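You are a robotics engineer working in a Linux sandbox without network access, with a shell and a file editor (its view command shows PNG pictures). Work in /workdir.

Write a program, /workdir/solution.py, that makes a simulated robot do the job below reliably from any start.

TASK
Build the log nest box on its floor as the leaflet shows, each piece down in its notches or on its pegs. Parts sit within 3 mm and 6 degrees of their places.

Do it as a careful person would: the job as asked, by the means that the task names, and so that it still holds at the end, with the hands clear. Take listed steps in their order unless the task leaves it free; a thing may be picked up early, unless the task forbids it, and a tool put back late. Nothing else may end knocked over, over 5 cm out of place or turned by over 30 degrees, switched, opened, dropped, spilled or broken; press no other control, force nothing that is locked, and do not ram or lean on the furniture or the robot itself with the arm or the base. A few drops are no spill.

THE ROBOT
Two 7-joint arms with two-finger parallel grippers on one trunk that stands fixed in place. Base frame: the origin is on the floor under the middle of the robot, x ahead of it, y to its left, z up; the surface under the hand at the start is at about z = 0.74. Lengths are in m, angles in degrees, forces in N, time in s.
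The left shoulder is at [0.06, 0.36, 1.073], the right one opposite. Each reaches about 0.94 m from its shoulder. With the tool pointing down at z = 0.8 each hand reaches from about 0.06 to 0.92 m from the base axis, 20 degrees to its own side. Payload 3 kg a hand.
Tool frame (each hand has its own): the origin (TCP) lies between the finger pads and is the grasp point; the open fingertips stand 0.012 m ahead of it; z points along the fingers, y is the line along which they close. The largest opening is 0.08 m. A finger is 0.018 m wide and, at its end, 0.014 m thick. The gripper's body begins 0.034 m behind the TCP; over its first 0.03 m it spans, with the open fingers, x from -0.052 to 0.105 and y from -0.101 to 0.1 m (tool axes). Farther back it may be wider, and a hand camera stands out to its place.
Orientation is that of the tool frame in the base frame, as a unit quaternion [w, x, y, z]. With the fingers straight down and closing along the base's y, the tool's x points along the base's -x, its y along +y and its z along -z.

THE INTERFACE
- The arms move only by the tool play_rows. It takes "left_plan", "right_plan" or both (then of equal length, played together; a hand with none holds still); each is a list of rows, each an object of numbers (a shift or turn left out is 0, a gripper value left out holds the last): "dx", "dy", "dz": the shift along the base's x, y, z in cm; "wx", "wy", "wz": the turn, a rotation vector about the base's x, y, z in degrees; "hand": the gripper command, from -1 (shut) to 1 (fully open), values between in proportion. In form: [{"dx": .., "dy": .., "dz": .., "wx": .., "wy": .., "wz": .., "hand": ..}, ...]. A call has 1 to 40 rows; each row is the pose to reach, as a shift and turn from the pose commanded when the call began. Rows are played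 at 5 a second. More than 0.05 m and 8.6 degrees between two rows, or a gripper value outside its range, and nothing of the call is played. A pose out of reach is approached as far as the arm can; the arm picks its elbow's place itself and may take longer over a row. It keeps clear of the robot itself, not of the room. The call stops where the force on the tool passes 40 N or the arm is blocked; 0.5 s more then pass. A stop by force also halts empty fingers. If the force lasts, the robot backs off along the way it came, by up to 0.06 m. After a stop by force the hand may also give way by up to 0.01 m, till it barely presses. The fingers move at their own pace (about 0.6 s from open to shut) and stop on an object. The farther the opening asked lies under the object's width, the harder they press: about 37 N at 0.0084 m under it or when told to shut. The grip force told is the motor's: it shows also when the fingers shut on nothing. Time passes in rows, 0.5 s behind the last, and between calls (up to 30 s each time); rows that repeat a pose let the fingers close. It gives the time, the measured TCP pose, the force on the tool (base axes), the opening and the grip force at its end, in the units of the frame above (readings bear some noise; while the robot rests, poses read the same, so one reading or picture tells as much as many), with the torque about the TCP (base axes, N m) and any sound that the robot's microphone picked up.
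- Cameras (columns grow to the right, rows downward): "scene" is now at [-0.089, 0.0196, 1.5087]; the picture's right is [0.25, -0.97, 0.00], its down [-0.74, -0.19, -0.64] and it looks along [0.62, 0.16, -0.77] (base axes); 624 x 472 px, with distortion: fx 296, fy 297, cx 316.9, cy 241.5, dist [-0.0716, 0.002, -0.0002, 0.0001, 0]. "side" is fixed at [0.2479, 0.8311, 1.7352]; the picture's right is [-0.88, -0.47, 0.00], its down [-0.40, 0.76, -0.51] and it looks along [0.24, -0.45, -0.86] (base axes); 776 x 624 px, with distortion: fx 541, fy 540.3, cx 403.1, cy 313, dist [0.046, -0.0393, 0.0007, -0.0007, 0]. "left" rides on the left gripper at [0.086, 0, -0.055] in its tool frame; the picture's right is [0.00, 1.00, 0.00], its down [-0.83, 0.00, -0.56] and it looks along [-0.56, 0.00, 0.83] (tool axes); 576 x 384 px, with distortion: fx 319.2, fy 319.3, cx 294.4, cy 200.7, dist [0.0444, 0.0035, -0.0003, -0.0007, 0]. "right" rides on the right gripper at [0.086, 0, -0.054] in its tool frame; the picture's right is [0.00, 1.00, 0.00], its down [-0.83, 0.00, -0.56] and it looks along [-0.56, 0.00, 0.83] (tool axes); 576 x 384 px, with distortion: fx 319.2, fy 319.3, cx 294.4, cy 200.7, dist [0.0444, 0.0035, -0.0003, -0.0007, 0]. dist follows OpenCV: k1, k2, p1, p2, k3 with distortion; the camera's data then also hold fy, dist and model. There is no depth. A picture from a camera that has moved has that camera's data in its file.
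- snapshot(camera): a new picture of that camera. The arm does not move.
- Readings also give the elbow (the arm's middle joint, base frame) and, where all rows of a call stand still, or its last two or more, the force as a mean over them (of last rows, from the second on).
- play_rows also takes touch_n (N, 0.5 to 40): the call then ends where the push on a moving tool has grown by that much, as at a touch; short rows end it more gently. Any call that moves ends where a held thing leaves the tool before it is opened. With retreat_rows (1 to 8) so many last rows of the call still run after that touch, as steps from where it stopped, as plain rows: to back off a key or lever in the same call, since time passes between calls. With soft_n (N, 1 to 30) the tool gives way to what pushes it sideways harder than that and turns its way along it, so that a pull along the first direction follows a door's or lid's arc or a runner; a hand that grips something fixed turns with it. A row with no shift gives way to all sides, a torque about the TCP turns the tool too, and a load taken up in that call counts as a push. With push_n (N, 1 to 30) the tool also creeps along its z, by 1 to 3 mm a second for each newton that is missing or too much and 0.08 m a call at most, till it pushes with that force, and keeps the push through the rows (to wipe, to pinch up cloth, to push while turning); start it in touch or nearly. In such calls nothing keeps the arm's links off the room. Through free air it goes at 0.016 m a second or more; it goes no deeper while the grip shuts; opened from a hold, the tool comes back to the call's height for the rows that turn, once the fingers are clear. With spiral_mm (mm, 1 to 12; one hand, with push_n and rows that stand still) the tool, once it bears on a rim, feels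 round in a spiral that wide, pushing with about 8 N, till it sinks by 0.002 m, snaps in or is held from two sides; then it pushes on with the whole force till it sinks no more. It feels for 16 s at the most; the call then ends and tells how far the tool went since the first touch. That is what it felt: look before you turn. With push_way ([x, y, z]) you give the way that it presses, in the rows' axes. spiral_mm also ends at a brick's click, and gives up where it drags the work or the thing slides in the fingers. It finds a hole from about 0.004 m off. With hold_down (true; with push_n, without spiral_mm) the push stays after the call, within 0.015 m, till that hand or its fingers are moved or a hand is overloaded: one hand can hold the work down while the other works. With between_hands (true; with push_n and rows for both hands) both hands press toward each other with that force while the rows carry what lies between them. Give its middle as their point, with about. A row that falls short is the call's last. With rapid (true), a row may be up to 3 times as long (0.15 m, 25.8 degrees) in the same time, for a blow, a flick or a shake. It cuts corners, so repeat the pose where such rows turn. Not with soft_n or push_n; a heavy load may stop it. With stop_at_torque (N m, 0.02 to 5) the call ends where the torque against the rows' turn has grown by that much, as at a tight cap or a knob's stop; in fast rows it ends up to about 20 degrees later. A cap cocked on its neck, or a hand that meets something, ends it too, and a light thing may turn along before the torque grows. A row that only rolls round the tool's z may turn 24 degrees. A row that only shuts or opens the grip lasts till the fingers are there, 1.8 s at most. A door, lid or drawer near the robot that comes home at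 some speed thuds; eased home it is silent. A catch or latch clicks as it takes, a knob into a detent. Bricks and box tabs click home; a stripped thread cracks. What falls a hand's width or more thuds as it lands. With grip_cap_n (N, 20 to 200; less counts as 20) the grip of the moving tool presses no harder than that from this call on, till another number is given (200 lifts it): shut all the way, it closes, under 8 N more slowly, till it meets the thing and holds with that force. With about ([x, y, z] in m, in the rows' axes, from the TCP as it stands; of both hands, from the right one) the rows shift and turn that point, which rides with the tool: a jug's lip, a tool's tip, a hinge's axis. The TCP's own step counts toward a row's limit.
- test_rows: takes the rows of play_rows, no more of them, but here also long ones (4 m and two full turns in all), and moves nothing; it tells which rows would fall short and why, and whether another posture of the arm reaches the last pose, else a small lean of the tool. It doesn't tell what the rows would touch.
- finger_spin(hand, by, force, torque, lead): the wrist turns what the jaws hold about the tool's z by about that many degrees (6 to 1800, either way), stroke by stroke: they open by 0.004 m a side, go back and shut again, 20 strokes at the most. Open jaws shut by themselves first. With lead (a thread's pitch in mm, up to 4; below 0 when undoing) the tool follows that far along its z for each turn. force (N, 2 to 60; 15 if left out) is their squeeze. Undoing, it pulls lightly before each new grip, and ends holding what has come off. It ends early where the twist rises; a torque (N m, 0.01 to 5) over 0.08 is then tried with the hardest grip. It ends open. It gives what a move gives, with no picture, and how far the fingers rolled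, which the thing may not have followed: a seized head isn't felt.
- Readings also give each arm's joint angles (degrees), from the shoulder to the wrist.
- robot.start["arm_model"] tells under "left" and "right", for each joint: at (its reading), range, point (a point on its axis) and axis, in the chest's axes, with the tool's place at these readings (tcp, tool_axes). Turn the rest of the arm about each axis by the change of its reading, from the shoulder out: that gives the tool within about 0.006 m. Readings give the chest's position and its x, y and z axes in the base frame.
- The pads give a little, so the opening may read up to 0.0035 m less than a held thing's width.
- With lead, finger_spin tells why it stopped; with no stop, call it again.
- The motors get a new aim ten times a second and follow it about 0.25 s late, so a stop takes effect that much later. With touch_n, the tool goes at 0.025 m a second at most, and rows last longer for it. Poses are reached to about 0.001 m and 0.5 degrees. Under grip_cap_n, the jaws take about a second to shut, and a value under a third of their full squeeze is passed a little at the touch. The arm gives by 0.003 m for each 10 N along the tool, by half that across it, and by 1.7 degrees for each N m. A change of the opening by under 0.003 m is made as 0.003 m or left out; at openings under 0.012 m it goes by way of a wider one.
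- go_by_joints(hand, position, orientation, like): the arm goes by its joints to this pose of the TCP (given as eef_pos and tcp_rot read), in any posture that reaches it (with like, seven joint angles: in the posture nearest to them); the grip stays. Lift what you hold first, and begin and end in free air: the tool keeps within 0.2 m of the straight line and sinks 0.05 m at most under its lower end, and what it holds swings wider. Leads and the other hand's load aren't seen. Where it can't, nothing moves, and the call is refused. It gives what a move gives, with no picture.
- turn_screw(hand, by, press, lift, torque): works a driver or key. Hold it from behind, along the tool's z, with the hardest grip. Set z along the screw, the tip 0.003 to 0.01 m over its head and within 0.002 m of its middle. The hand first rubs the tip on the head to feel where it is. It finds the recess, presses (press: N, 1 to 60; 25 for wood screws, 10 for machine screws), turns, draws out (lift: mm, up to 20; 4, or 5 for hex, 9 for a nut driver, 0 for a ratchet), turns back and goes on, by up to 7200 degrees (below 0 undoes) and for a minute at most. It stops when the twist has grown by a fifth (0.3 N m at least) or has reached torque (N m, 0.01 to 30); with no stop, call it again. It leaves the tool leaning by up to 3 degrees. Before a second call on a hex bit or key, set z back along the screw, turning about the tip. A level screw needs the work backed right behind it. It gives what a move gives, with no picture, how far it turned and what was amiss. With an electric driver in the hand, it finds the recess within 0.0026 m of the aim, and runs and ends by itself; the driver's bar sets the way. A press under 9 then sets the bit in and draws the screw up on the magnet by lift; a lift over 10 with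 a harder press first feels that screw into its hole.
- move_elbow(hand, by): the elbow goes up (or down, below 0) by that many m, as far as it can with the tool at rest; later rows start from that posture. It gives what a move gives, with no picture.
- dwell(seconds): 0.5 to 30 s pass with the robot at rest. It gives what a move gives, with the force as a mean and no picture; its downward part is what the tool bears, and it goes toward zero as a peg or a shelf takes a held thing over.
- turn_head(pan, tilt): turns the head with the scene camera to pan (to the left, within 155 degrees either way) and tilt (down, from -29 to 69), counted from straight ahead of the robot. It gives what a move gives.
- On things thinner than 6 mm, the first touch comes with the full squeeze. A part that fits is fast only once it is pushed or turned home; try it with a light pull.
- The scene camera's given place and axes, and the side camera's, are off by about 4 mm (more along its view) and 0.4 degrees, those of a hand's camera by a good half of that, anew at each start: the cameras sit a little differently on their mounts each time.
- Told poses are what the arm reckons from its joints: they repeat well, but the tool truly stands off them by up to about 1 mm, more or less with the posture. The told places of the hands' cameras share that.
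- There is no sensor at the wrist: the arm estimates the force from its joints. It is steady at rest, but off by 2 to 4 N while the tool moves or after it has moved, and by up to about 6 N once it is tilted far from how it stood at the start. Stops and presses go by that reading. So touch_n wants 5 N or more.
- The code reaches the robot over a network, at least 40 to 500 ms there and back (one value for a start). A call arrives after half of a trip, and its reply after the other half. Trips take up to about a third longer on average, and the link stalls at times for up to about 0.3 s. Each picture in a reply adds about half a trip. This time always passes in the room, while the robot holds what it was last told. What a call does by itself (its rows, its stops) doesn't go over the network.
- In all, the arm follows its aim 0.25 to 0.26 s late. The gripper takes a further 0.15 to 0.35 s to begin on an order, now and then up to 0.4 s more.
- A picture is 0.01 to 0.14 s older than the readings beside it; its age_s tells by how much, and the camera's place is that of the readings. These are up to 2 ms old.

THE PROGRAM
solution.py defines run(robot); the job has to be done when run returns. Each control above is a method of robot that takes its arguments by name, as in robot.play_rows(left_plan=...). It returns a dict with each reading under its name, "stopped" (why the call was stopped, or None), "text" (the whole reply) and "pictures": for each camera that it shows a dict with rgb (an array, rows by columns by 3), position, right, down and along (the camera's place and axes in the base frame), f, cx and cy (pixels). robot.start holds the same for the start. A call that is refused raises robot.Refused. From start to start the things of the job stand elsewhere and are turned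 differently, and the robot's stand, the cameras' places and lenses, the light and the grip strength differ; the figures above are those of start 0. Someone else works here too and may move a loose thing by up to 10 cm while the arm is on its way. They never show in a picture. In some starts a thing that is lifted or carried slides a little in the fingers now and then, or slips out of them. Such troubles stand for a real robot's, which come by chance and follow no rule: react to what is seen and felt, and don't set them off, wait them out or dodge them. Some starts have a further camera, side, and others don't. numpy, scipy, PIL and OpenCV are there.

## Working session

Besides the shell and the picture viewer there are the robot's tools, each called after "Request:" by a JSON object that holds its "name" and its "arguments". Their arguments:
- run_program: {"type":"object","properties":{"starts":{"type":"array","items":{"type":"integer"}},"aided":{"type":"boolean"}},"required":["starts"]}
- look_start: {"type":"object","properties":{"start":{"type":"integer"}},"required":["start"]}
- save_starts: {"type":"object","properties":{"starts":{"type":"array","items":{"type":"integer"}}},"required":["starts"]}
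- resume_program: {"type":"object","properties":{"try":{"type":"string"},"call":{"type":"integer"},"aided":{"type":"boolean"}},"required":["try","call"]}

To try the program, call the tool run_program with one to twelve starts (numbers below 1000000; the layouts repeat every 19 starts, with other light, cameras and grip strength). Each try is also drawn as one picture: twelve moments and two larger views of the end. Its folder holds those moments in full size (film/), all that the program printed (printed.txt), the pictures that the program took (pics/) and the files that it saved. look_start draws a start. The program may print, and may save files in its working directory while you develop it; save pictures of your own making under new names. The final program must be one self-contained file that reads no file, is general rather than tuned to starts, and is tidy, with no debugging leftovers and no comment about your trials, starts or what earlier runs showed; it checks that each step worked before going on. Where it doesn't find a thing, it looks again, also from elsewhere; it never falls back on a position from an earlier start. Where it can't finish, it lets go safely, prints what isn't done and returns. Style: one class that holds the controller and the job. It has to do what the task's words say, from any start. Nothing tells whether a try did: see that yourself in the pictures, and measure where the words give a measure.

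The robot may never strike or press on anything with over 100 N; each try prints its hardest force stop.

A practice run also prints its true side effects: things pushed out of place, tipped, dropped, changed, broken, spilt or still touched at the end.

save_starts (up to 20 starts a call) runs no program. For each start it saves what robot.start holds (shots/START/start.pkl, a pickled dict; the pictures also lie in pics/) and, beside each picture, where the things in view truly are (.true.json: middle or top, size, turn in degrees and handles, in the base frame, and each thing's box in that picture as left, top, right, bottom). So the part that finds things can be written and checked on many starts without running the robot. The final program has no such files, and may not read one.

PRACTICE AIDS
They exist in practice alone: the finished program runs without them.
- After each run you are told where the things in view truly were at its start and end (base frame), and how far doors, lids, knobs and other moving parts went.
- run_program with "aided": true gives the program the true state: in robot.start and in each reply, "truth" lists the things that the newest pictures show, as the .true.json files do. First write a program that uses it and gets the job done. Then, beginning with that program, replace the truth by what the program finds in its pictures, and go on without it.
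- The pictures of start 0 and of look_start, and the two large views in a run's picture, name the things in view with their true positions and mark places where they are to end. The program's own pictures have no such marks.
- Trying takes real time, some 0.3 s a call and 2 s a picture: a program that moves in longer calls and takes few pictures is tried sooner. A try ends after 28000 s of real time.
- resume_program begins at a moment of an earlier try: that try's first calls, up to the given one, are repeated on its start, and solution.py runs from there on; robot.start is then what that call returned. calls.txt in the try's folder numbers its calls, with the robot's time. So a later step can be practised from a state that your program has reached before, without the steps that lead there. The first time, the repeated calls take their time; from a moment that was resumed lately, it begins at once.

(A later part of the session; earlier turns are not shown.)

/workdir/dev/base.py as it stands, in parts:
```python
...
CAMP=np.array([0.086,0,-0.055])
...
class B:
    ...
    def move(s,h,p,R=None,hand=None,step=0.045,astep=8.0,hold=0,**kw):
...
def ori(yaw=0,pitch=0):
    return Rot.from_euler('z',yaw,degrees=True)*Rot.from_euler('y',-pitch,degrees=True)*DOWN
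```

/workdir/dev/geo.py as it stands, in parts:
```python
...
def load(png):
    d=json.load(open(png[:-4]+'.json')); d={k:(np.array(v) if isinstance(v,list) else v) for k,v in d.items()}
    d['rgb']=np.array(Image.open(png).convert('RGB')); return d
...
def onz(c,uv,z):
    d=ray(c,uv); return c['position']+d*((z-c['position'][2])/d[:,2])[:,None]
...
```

View /workdir/v/leaf1.png

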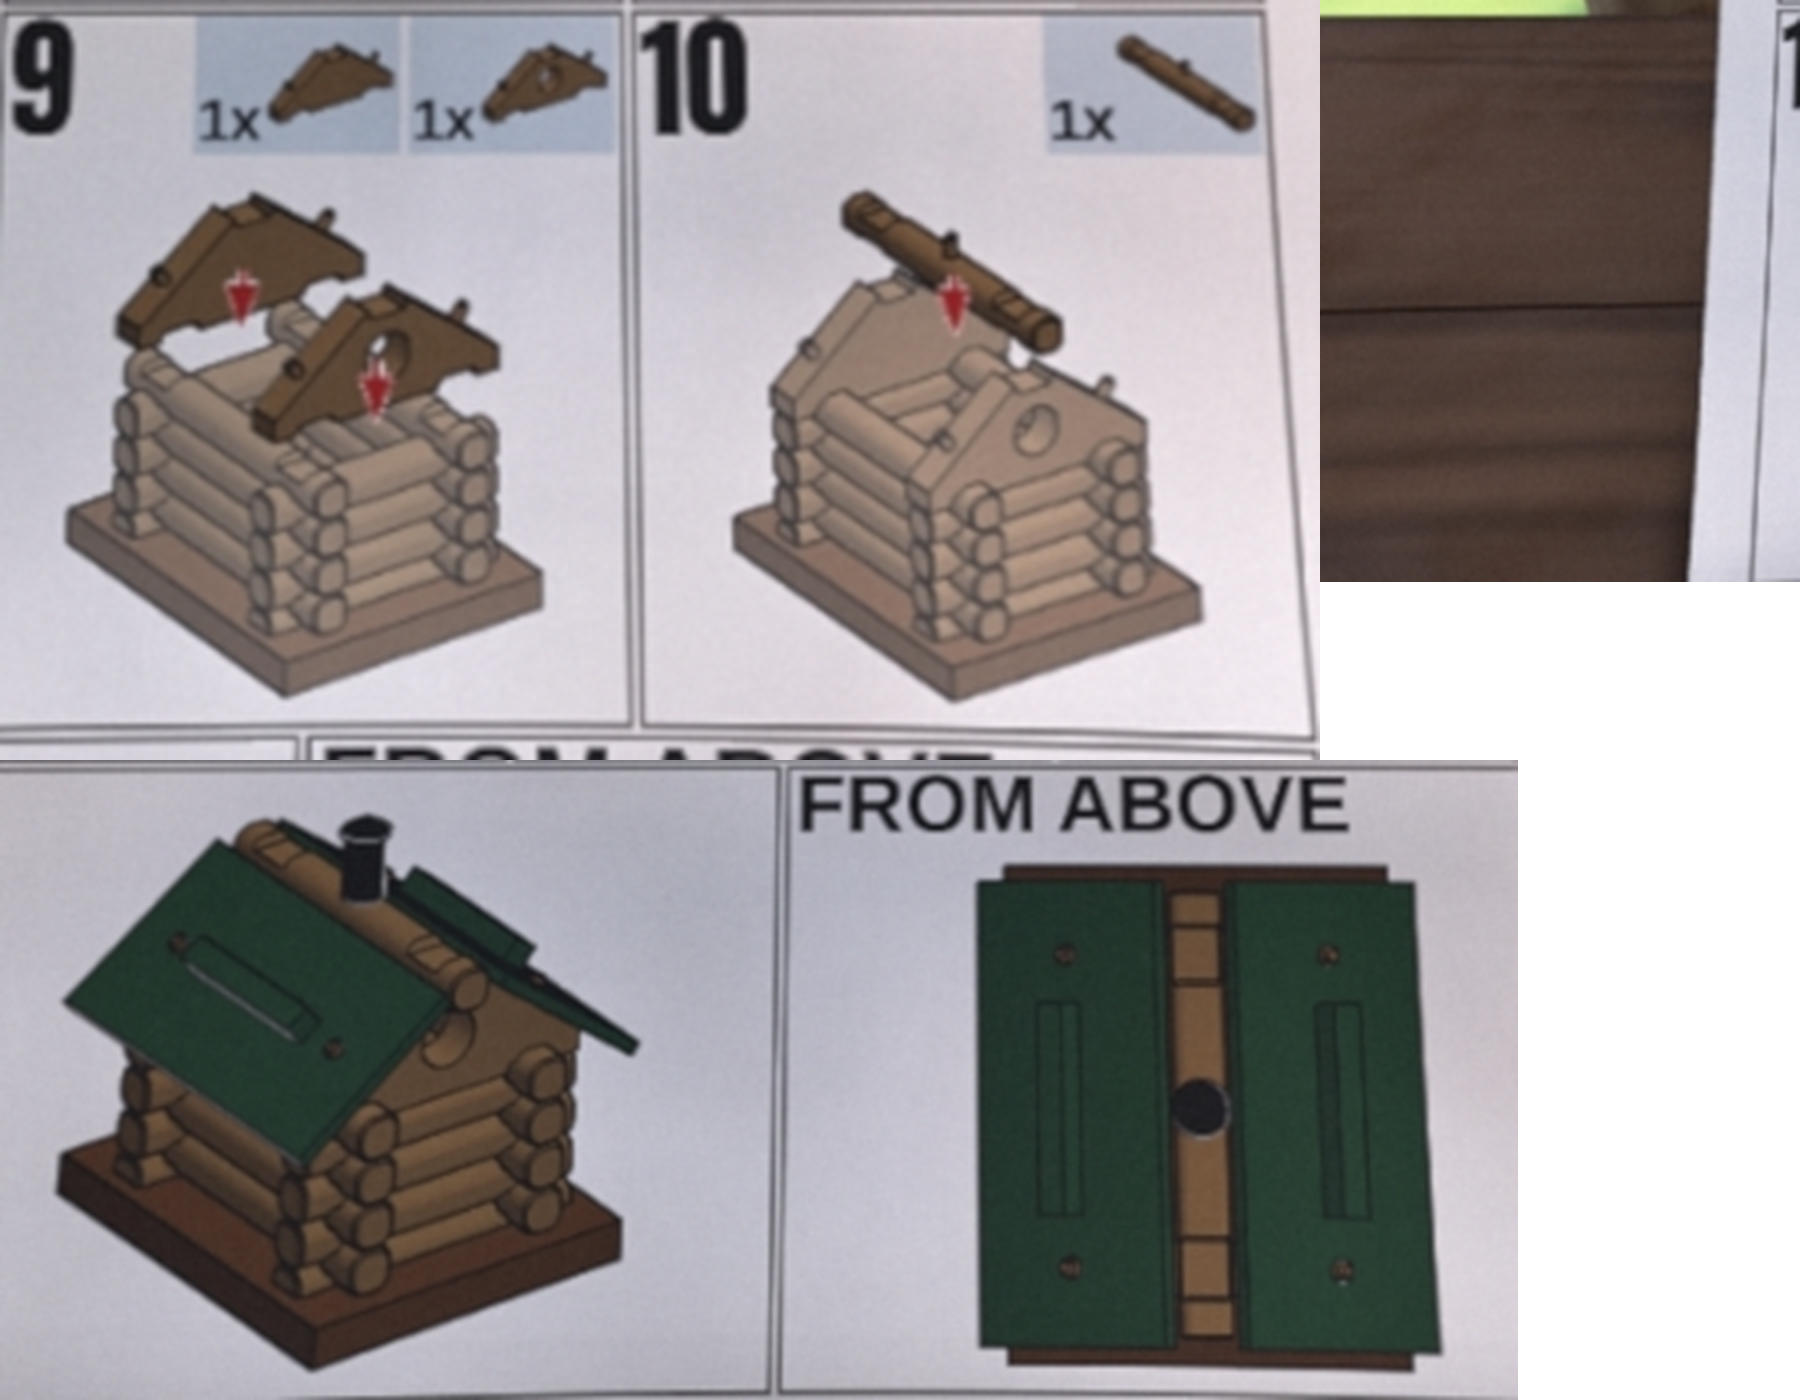

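```bash
cd /workdir; python3 -c "
import sys; sys.path.insert(0,'dev')
from geo import *
a=load('shots/0/pics/000_right.png'); b=load('shots/0/pics/000_side.png'); l=load('shots/0/pics/000_left.png'); s=load('shots/0/pics/000_scene.png')
print('chim',onz(a,[[416,265]],.755),'ridge',onz(l,[[32,222],[188,222]],.755),'roof',onz(l,[[278,250]],.75),onz(b,[[309,478]],.75),'gable',onz(s,[[433,275]],.77))
"
cat >> dev/base.py <<'E'
def view(b,h,tgt,d,yaw,el,snap=True):
    R=ori(yaw,56-el)
    a=R.apply([-0.56,0,0.828])
    c=np.asarray(tgt,float)-a*d
    p=c-R.apply(CAMP)
    # turn in two halves so that the way round is the right one
    y0=getattr(b,'yaw_'+h,0)
    if abs(yaw-y0)>100 or np.linalg.norm(p-b.p[h])>0.25:
        m=(p+b.p[h])/2; m[2]=max(p[2],b.p[h][2],0.93)
        b.move(h,m,ori((yaw+y0)/2,0))
    setattr(b,'yaw_'+h,yaw)
    b.move(h,p,R,hold=1)
    if snap: return b.r.snapshot(camera=h)
E
cat dev/base.py > solution.py; cat >> solution.py <<'E'
def run(robot):
    b=B(robot)
    fl=[0.543,0.223,0.765]
    view(b,'left',fl,0.28,0,75)
    view(b,'left',fl,0.25,-90,75)
    view(b,'left',fl,0.25,-180,80)
    view(b,'left',[0.475,0.275,0.765],0.13,-180,80)
    view(b,'left',[0.475,0.223,0.765],0.16,0,35)
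    view(b,'left',[0.543,0.30,0.765],0.16,-90,35)
    lg=[0.367,0.389,0.751]
    view(b,'left',lg,0.15,-185,85)
    view(b,'left',lg,0.17,-95,85)
    view(b,'left',[0.431,0.433,0.751],0.17,-5,35)
    view(b,'left',[0.46,0.53,0.751],0.15,-90,35)
    rf=[0.5,0.68,0.745]
    view(b,'left',rf,0.2,-120,85)
    view(b,'left',rf,0.2,-30,85)
    view(b,'left',rf,0.2,-30,35)
    view(b,'left',rf,0.2,60,35)
    b.move('left',[0.45,0.5,1.05],ori(0,0))
E
```

```text
chim [[ 0.80492571 -0.14998967  0.755     ]] ridge [[ 0.67782643 -0.14584965  0.755     ]
 [ 0.67877436  0.05573445  0.755     ]] roof [[0.73496092 0.1755379  0.75      ]] [[0.5100761  0.69586421 0.75      ]] gable [[ 0.46587841 -0.19525489  0.77      ]]
```

```bash
cd /workdir; cat >> solution.py <<'E'
    g=[0.468,-0.116,0.771]; g2=[0.47,-0.195,0.771]
    view(b,'right',g2,0.2,90,30)
    view(b,'right',g2,0.16,90,55)
    view(b,'right',g2,0.18,90,85)
    view(b,'right',g,0.18,0,85)
    view(b,'right',g,0.16,0,45)
    view(b,'right',g,0.18,-90,25)
    view(b,'right',g,0.16,-90,55)
    rd=[0.678,-0.045,0.755]
    view(b,'right',rd,0.17,0,85)
    view(b,'right',rd,0.17,0,35)
    ch=[0.805,-0.15,0.755]
    view(b,'right',ch,0.13,0,30)
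    view(b,'right',ch,0.12,0,70)
    view(b,'right',ch,0.13,80,25)
E
```

```text
(no output)
```

Request:
{"name": "run_program", "arguments": {"starts": [0], "aided": true}}

```text
start 0: the program ran to its end; ended at 83 s after 55 calls; force stops 0; side effects: none; picture: runs/004_start0/film.png
truly, at the start (base frame, m): nest box floor middle [0.543, 0.223, 0.755], turned -179.0 degrees; long notched log middle [0.367, 0.389, 0.751], turned -95.0 degrees; long notched log middle [0.431, 0.433, 0.751], turned -92.0 degrees; short notched log middle [0.413, 0.009, 0.751], turned 53.0 degrees; short notched log middle [0.758, -0.043, 0.751], turned -83.0 degrees; long notched log middle [0.482, 0.431, 0.751], turned -84.0 degrees; long notched log middle [0.538, 0.451, 0.751], turned -87.0 degrees; short notched log middle [0.5, 0.0, 0.751], turned 93.0 degrees; short notched log middle [0.562, -0.006, 0.751], turned -94.0 degrees; long notched log middle [0.585, 0.435, 0.751], turned -90.0 degrees; long notched log middle [0.636, 0.469, 0.751], turned 81.0 degrees; short notched log middle [0.513, -0.269, 0.751], turned -1.0 degrees; short notched log middle [0.621, 0.003, 0.751], turned -98.0 degrees; long notched log middle [0.685, 0.435, 0.751], turned -90.0 degrees; long notched log middle [0.767, 0.409, 0.751], turned 116.0 degrees; holed gable middle [0.468, -0.116, 0.771], turned -88.0 degrees
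truly, at the end (base frame, m): nest box floor middle [0.543, 0.223, 0.755], turned -179.0 degrees; long notched log middle [0.367, 0.389, 0.751], turned -95.0 degrees; long notched log middle [0.431, 0.433, 0.751], turned -92.0 degrees; short notched log middle [0.413, 0.009, 0.751], turned 53.0 degrees; short notched log middle [0.758, -0.043, 0.751], turned -83.0 degrees; long notched log middle [0.482, 0.431, 0.751], turned -84.0 degrees; long notched log middle [0.538, 0.451, 0.751], turned -87.0 degrees; short notched log middle [0.5, 0.0, 0.751], turned 93.0 degrees; short notched log middle [0.562, -0.006, 0.751], turned -94.0 degrees; long notched log middle [0.585, 0.435, 0.751], turned -90.0 degrees; long notched log middle [0.636, 0.469, 0.751], turned 81.0 degrees; short notched log middle [0.513, -0.269, 0.751], turned -1.0 degrees; short notched log middle [0.621, 0.003, 0.751], turned -98.0 degrees; long notched log middle [0.685, 0.435, 0.751], turned -90.0 degrees; long notched log middle [0.767, 0.409, 0.751], turned 116.0 degrees; holed gable middle [0.468, -0.116, 0.771], turned -88.0 degrees
27  5.04] F [2.3, -0.1, -0.3] w 0.08 []
left t=28.1 [0.3641 0.3556 0.8305] err mm [-10.6  22.9 -13. ] rot [ -3.43  -0.84 -58.64] F [2.3, 1.9, 0.0] w 0.08 []
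left t=31.8 [0.3918 0.4364 0.8278] err mm [-11.   22.9 -12.9] rot [ 45.06  -7.56 -37.03] F [0.8, -1.6, -0.4] w 0.08 []
left t=34.8 [0.46   0.5529 0.8163] err mm [-16.2  11.9 -12.5] rot [ -0.26 -45.24 -30.73] F [0.9, 0.0, -0.3] w 0.08 []
left t=37.5 [0.4846 0.6533 0.8543] err mm [-16.3  12.5 -11.7] rot [ -3.1   -4.78 -54.35] F [0.8, 0.1, 0.5] w 0.08 []
left t=40.9 [0.5267 0.6646 0.8543] err mm [-16.5  11.8 -12.1] rot [  5.2   -3.09 -54.22] F [-0.7, -1.5, -1.1] w 0.08 []
left t=43.4 [0.4447 0.712  0.8389] err mm [-16.4  12.1 -12.1] rot [ 39.11 -22.83 -30.43] F [1.5, -0.8, 0.2] w 0.08 []
left t=46.8 [0.468  0.6247 0.8389] err mm [-16.5  11.7 -12.2] rot [ 22.87  39.14 -30.43] F [1.8, -0.5, 0.4] w 0.08 []
left t=49.4 [0.45 0.5  1.05] err mm [-16.9  12.2 -12. ] rot [ 31.43  -0.36 -44.88] F [0.5, 0.1, -1.1] w 0.08 []
right t=52.6 [ 0.47   -0.2669  0.859 ] err mm [-0.2  0.3 -0. ] rot [-0.09 -0.12  0.14] F [-0.6, 0.1, -1.1] w 0.08 []
right t=54.5 [ 0.47   -0.2     0.8484] err mm [ 0.2 -0.1 -0. ] rot [-0.03 -0.    0.  ] F [-0.8, -2.7, -0.5] w 0.08 []
right t=56.3 [ 0.47   -0.1624  0.8604] err mm [-0.2 -0.4 -0. ] rot [0.   0.18 0.04] F [-0.8, -1.2, -1.3] w 0.08 []
right t=59.8 [ 0.5006 -0.116   0.8604] err mm [ 0.1  0.  -0.1] rot [ 0.22 -0.04 -0.06] F [-0.8, -0.9, -1.0] w 0.08 []
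right t=62.0 [ 0.4497 -0.116   0.8464] err mm [ 0.  -0.3  0.5] rot [ 0.01  0.09 -0.11] F [-0.7, 0.2, -0.4] w 0.08 []
right t=65.5 [ 0.468  -0.0549  0.844 ] err mm [0.  0.1 0. ] rot [-0.08 -0.26 -0.01] F [-2.4, -0.6, -1.9] w 0.08 []
right t=67.3 [ 0.468  -0.111   0.8484] err mm [-0.4  0.  -0.1] rot [ 0.11  0.24 -0.08] F [-1.3, -0.9, 0.1] w 0.08 []
right t=69.4 [ 0.5898 -0.078   0.93  ] err mm [0.6 0.  0. ] rot [0.03 0.36 0.08] F [-1.7, -0.8, -1.2] w 0.08 []
right t=71.8 [ 0.7115 -0.045   0.8345] err mm [-8.9 -3.3  6.3] rot [-0.69 -1.93 -3.14] F [-0.4, 0.3, -0.9] w 0.08 []
right t=74.5 [ 0.6387 -0.045   0.8318] err mm [-8.2 -2.9  7.2] rot [ 1.99 -1.73 -2.55] F [-1.1, 0.3, -0.5] w 0.08 []
right t=76.9 [ 0.7938 -0.15    0.8081] err mm [-8.8 -3.5  6.9] rot [ 2.35 -1.79 -2.52] F [-1.8, 0.8, -1.3] w 0.08 []
right t=79.2 [ 0.834  -0.15    0.7935] err mm [-16.8  -4.    8.7] rot [ 0.19 -8.15 -3.14] F [-0.6, 0.0, -1.6] w 0.08 []
right t=82.8 [ 0.8023 -0.1656  0.8069] err mm [-16.5  -4.2   9.2] rot [ 8.66  0.78 -2.25] F [-0.6, -0.5, -1.4] w 0.08 []
```

```bash
cd /workdir; head -12 runs/004_start0/printed.txt; cat > dev/sheet.py <<'E'
import sys,glob,os
from PIL import Image,ImageDraw
def sheet(fs,out,cols=3,scale=1.0):
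    ims=[Image.open(f).convert('RGB') for f in fs]
    w=int(max(i.size[0] for i in ims)*scale);h=int(max(i.size[1] for i in ims)*scale)
    M=Image.new('RGB',(cols*w,((len(ims)+cols-1)//cols)*h))
    for j,(f,i) in enumerate(zip(fs,ims)):
        i=i.resize((int(i.size[0]*scale),int(i.size[1]*scale)),Image.BICUBIC); ImageDraw.Draw(i).text((3,3),os.path.basename(f),fill=(255,255,0))
        M.paste(i,((j%cols)*w,(j//cols)*h))
    M.save(out)
if __name__=='__main__':
    sheet(sys.argv[4:],sys.argv[1],int(sys.argv[2]),float(sys.argv[3]))
E
python3 dev/sheet.py v/a.png 3 1 $(ls runs/004_start0/pics/*left.png | tail -n +2 | head -12); python3 dev/sheet.py v/b.png 3 1 $(ls runs/004_start0/pics/*right.png | tail -n +2)
```

```text
left t=1.4 [0.5336 0.223  0.9553] err mm [-0.5  0.3 -0.6] rot [ 0.08  0.11 -0.24] F [0.5, 0.3, 1.0] w 0.08 []
left t=4.9 [0.543  0.2246 0.9263] err mm [-0.5 -0.2 -0.1] rot [ 0.04  0.2  -0.21] F [2.2, -0.4, 0.5] w 0.08 []
left t=8.4 [0.5305 0.223  0.9258] err mm [-0.3  0.1  0.4] rot [-0.   0.1 -0. ] F [1.9, 0.2, -0.2] w 0.08 []
left t=10.4 [0.4415 0.275  0.8077] err mm [0.1 0.1 0.1] rot [-0.02 -0.01  0.11] F [2.0, -0.5, 0.9] w 0.08 []
left t=13.7 [0.4427 0.249  0.93  ] err mm [-0.1  0.1  0.6] rot [ 0.   -0.16  0.16] F [1.5, 0.9, -0.8] w 0.08 []
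left t=17.2 [0.4439 0.223  0.836 ] err mm [-0.1  0.5 -0.1] rot [-0.13  0.02  0.09] F [0.1, -0.7, 0.0] w 0.08 []
left t=22.0 [0.543  0.3311 0.836 ] err mm [-0.2 -0.1 -0. ] rot [-0.19 -0.03 -0.16] F [0.1, -0.1, -0.6] w 0.08 []
left t=25.6 [0.3318 0.3921 0.8106] err mm [12.  -3.5  1.5] rot [-2.04  2.27  5.04] F [2.3, -0.1, -0.3] w 0.08 []
left t=28.1 [0.3641 0.3556 0.8305] err mm [-10.6  22.9 -13. ] rot [ -3.43  -0.84 -58.64] F [2.3, 1.9, 0.0] w 0.08 []
left t=31.8 [0.3918 0.4364 0.8278] err mm [-11.   22.9 -12.9] rot [ 45.06  -7.56 -37.03] F [0.8, -1.6, -0.4] w 0.08 []
left t=34.8 [0.46   0.5529 0.8163] err mm [-16.2  11.9 -12.5] rot [ -0.26 -45.24 -30.73] F [0.9, 0.0, -0.3] w 0.08 []
left t=37.5 [0.4846 0.6533 0.8543] err mm [-16.3  12.5 -11.7] rot [ -3.1   -4.78 -54.35] F [0.8, 0.1, 0.5] w 0.08 []
```

View /workdir/v/a.png

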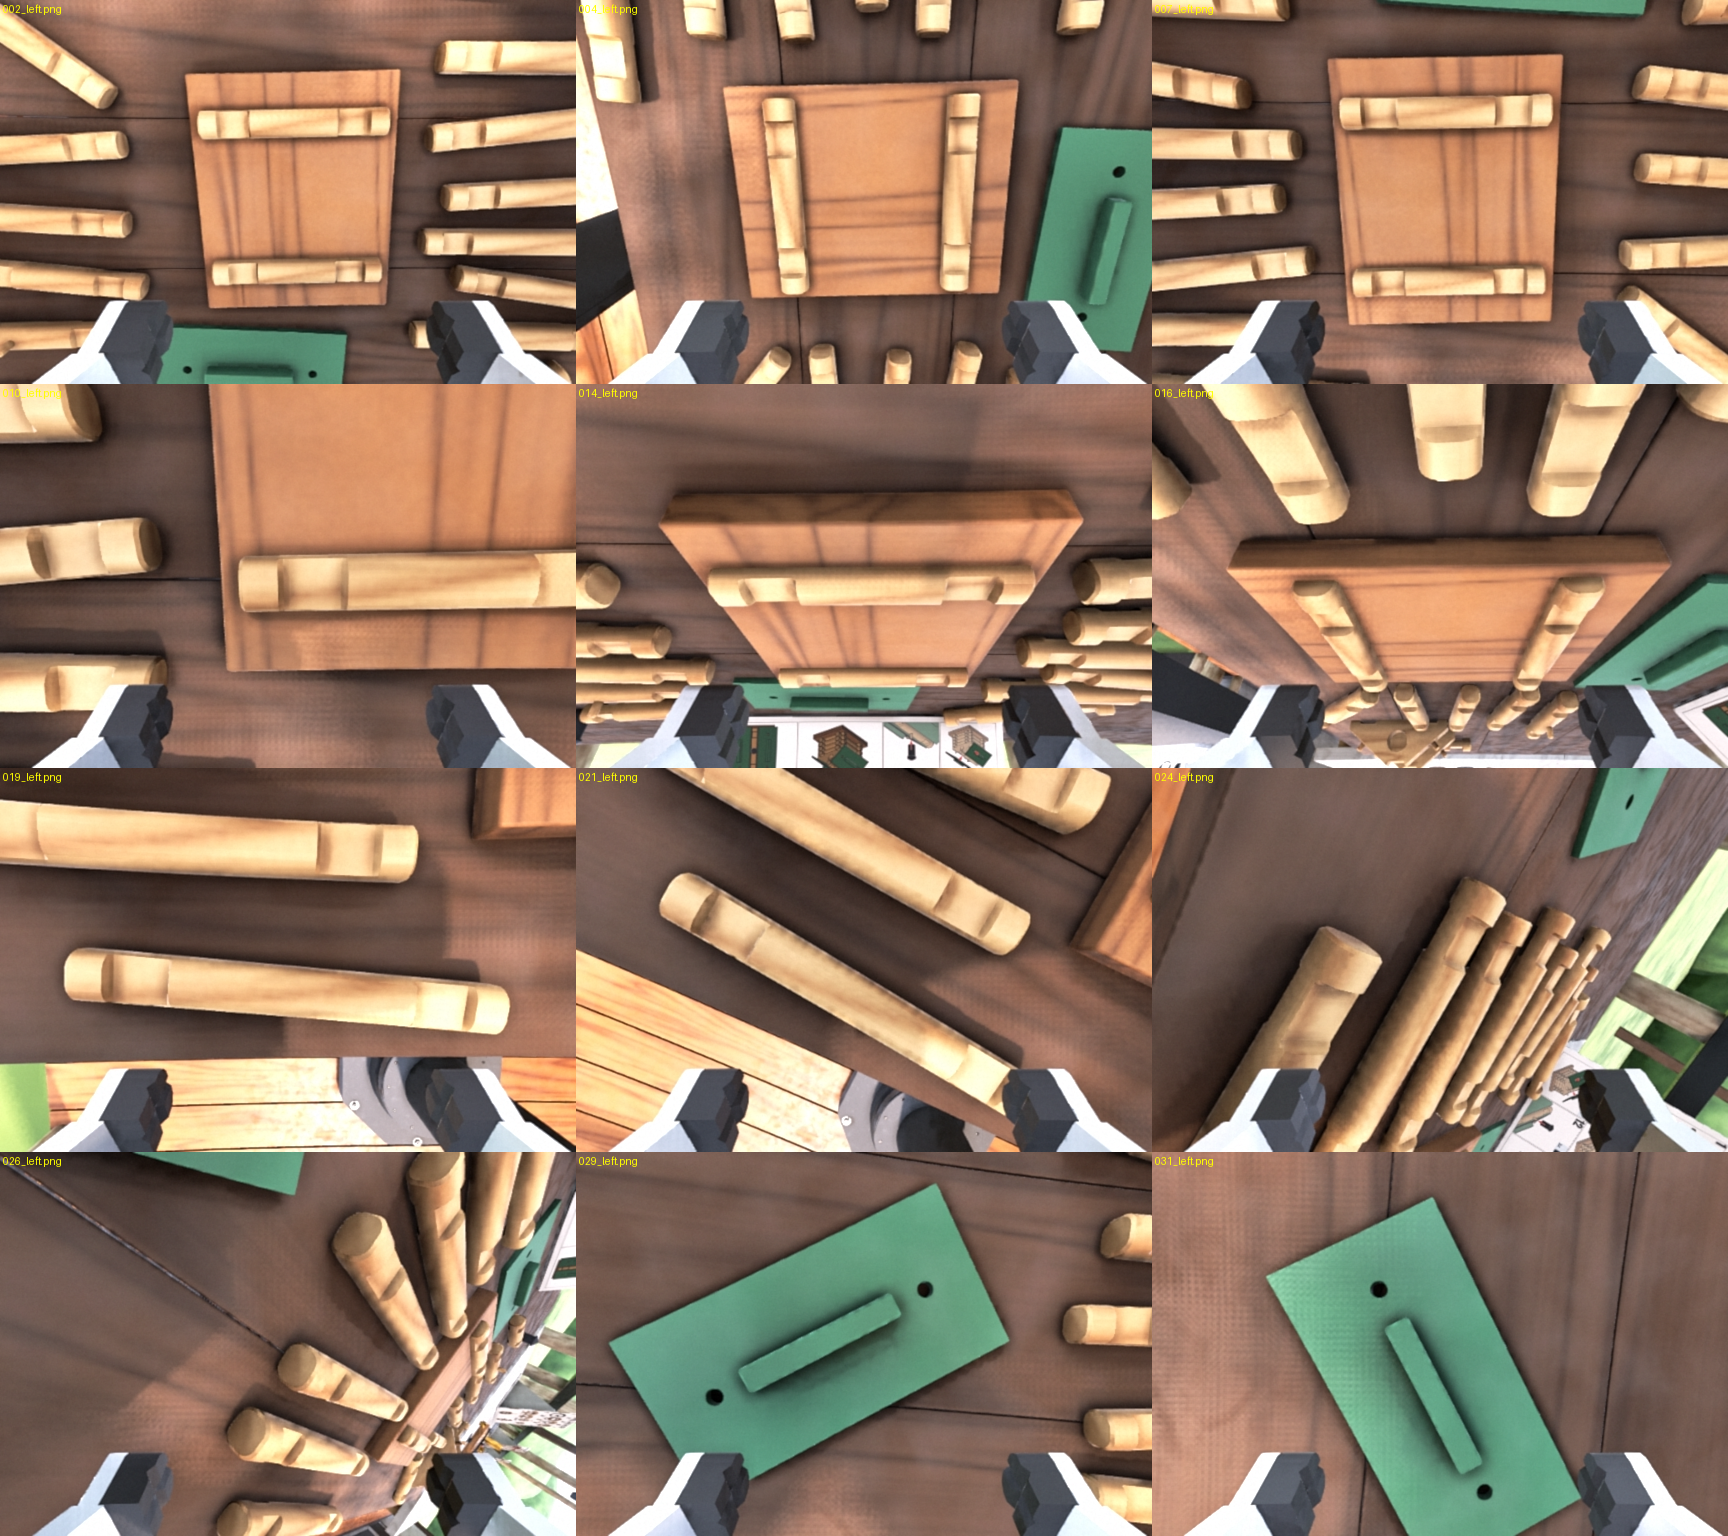

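View /workdir/v/b.png

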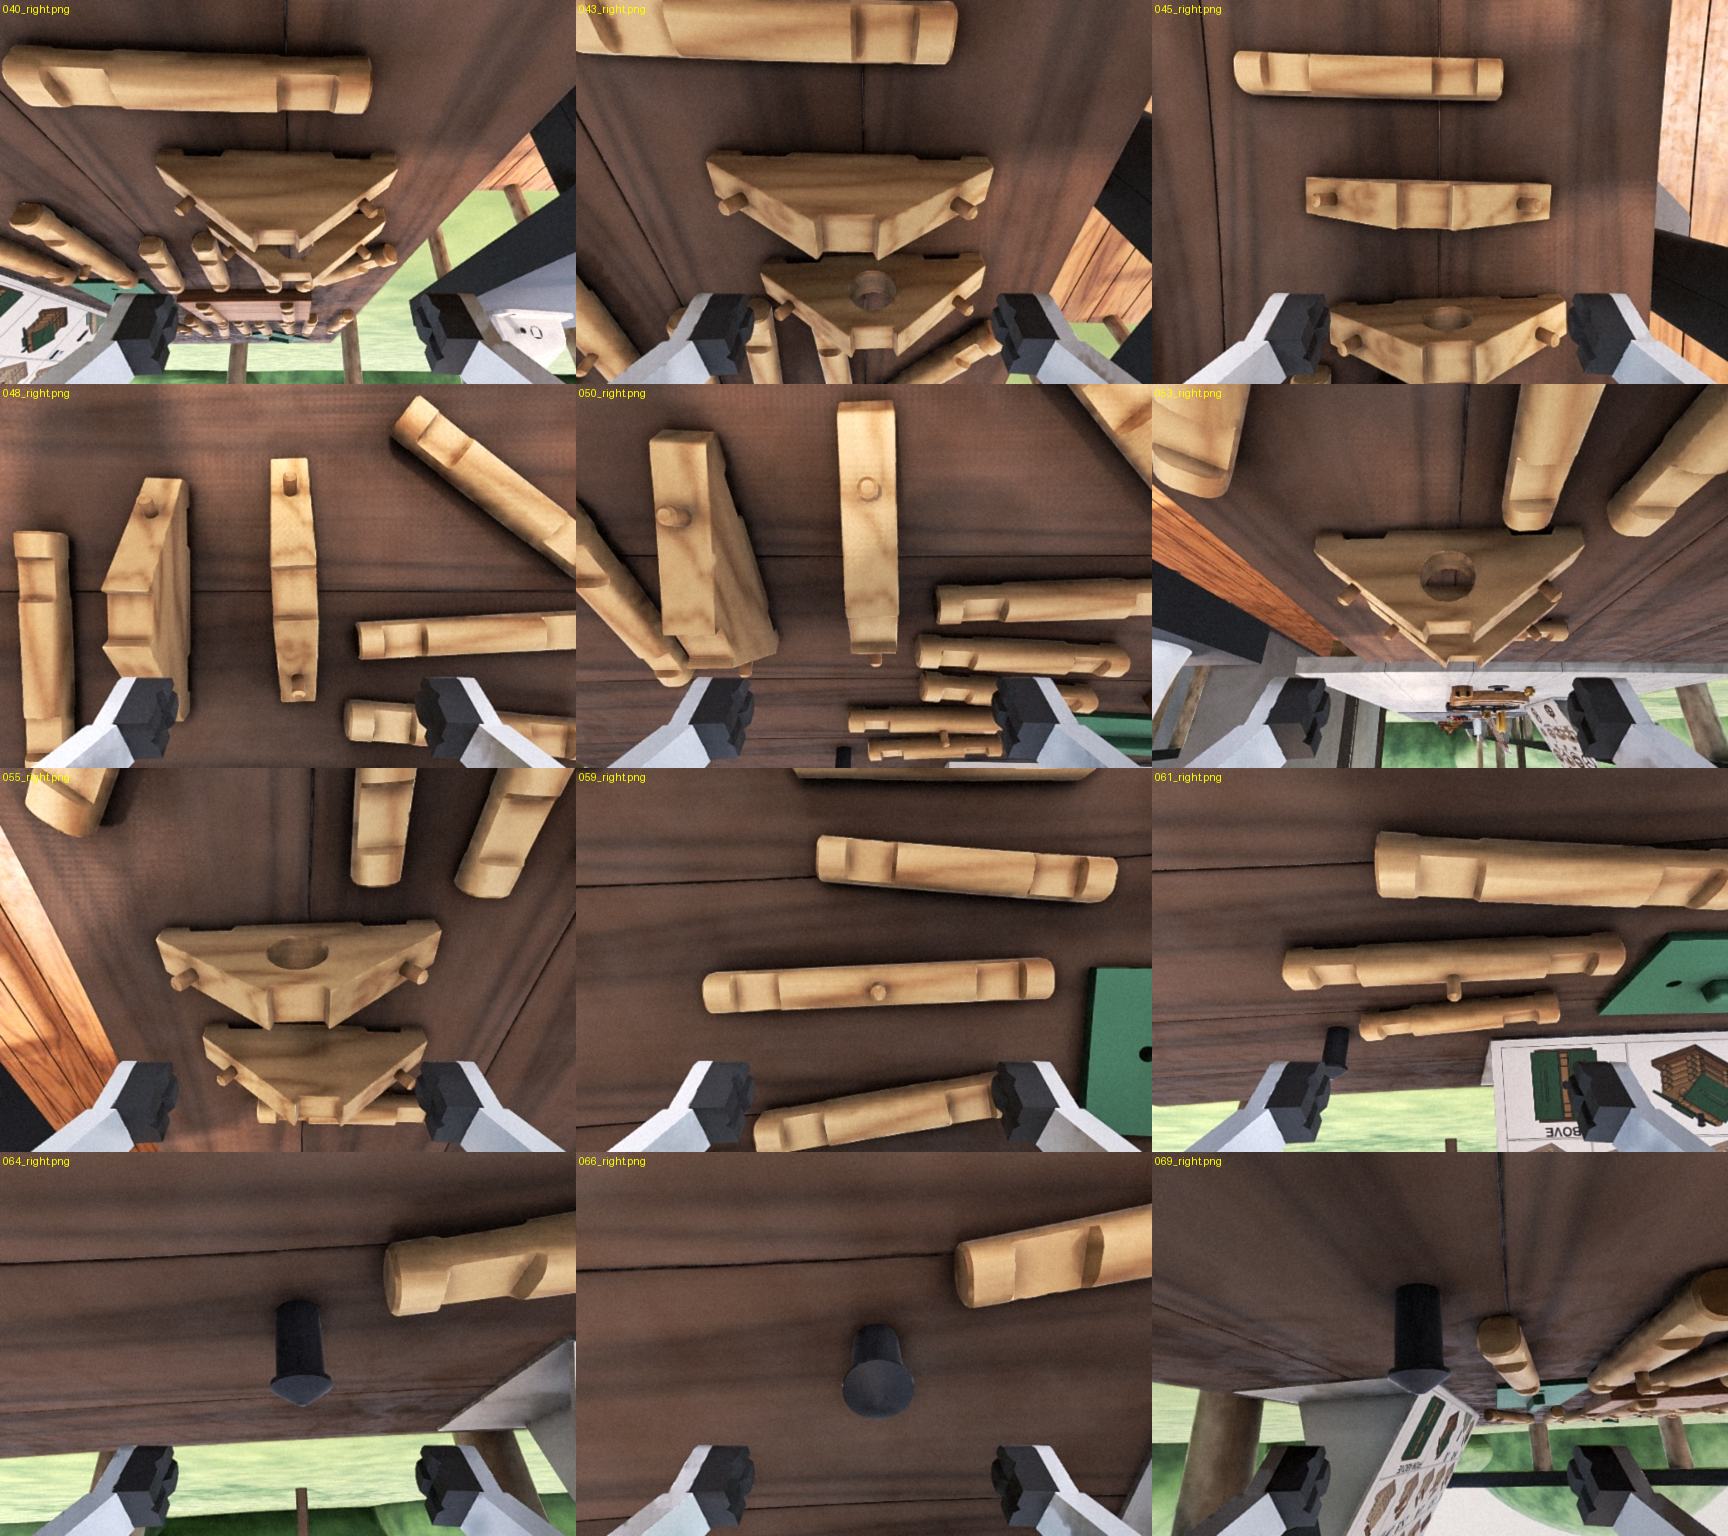

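```bash
cd /workdir; cat > dev/crop.py <<'E'
import sys
from PIL import Image,ImageDraw
def crops(specs,out,cols=2,size=(860,600)):
    M=Image.new('RGB',(cols*size[0],((len(specs)+cols-1)//cols)*size[1]))
    for j,(f,box) in enumerate(specs):
        i=Image.open(f).convert('RGB').crop(box); k=min(size[0]/i.size[0],size[1]/i.size[1])
        i=i.resize((int(i.size[0]*k),int(i.size[1]*k)),Image.BICUBIC)
        d=ImageDraw.Draw(i); d.text((3,3),f'{f[-22:]} {box} x{k:.2f}',fill=(0,255,255))
        M.paste(i,((j%cols)*size[0],(j//cols)*size[1]))
    M.save(out)
E
python3 -c "
import sys; sys.path.insert(0,'dev')
from crop import *
p='runs/004_start0/pics/'
crops([(p+'026_left.png',(215,170,387,290)),(p+'024_left.png',(100,140,272,260)),(p+'066_right.png',(370,50,542,170)),(p+'064_right.png',(370,55,576,180)),(p+'010_left.png',(230,140,402,260)),(p+'040_right.png',(0,20,172,140))],'v/a.png')
"
```

```text
(no output)
```

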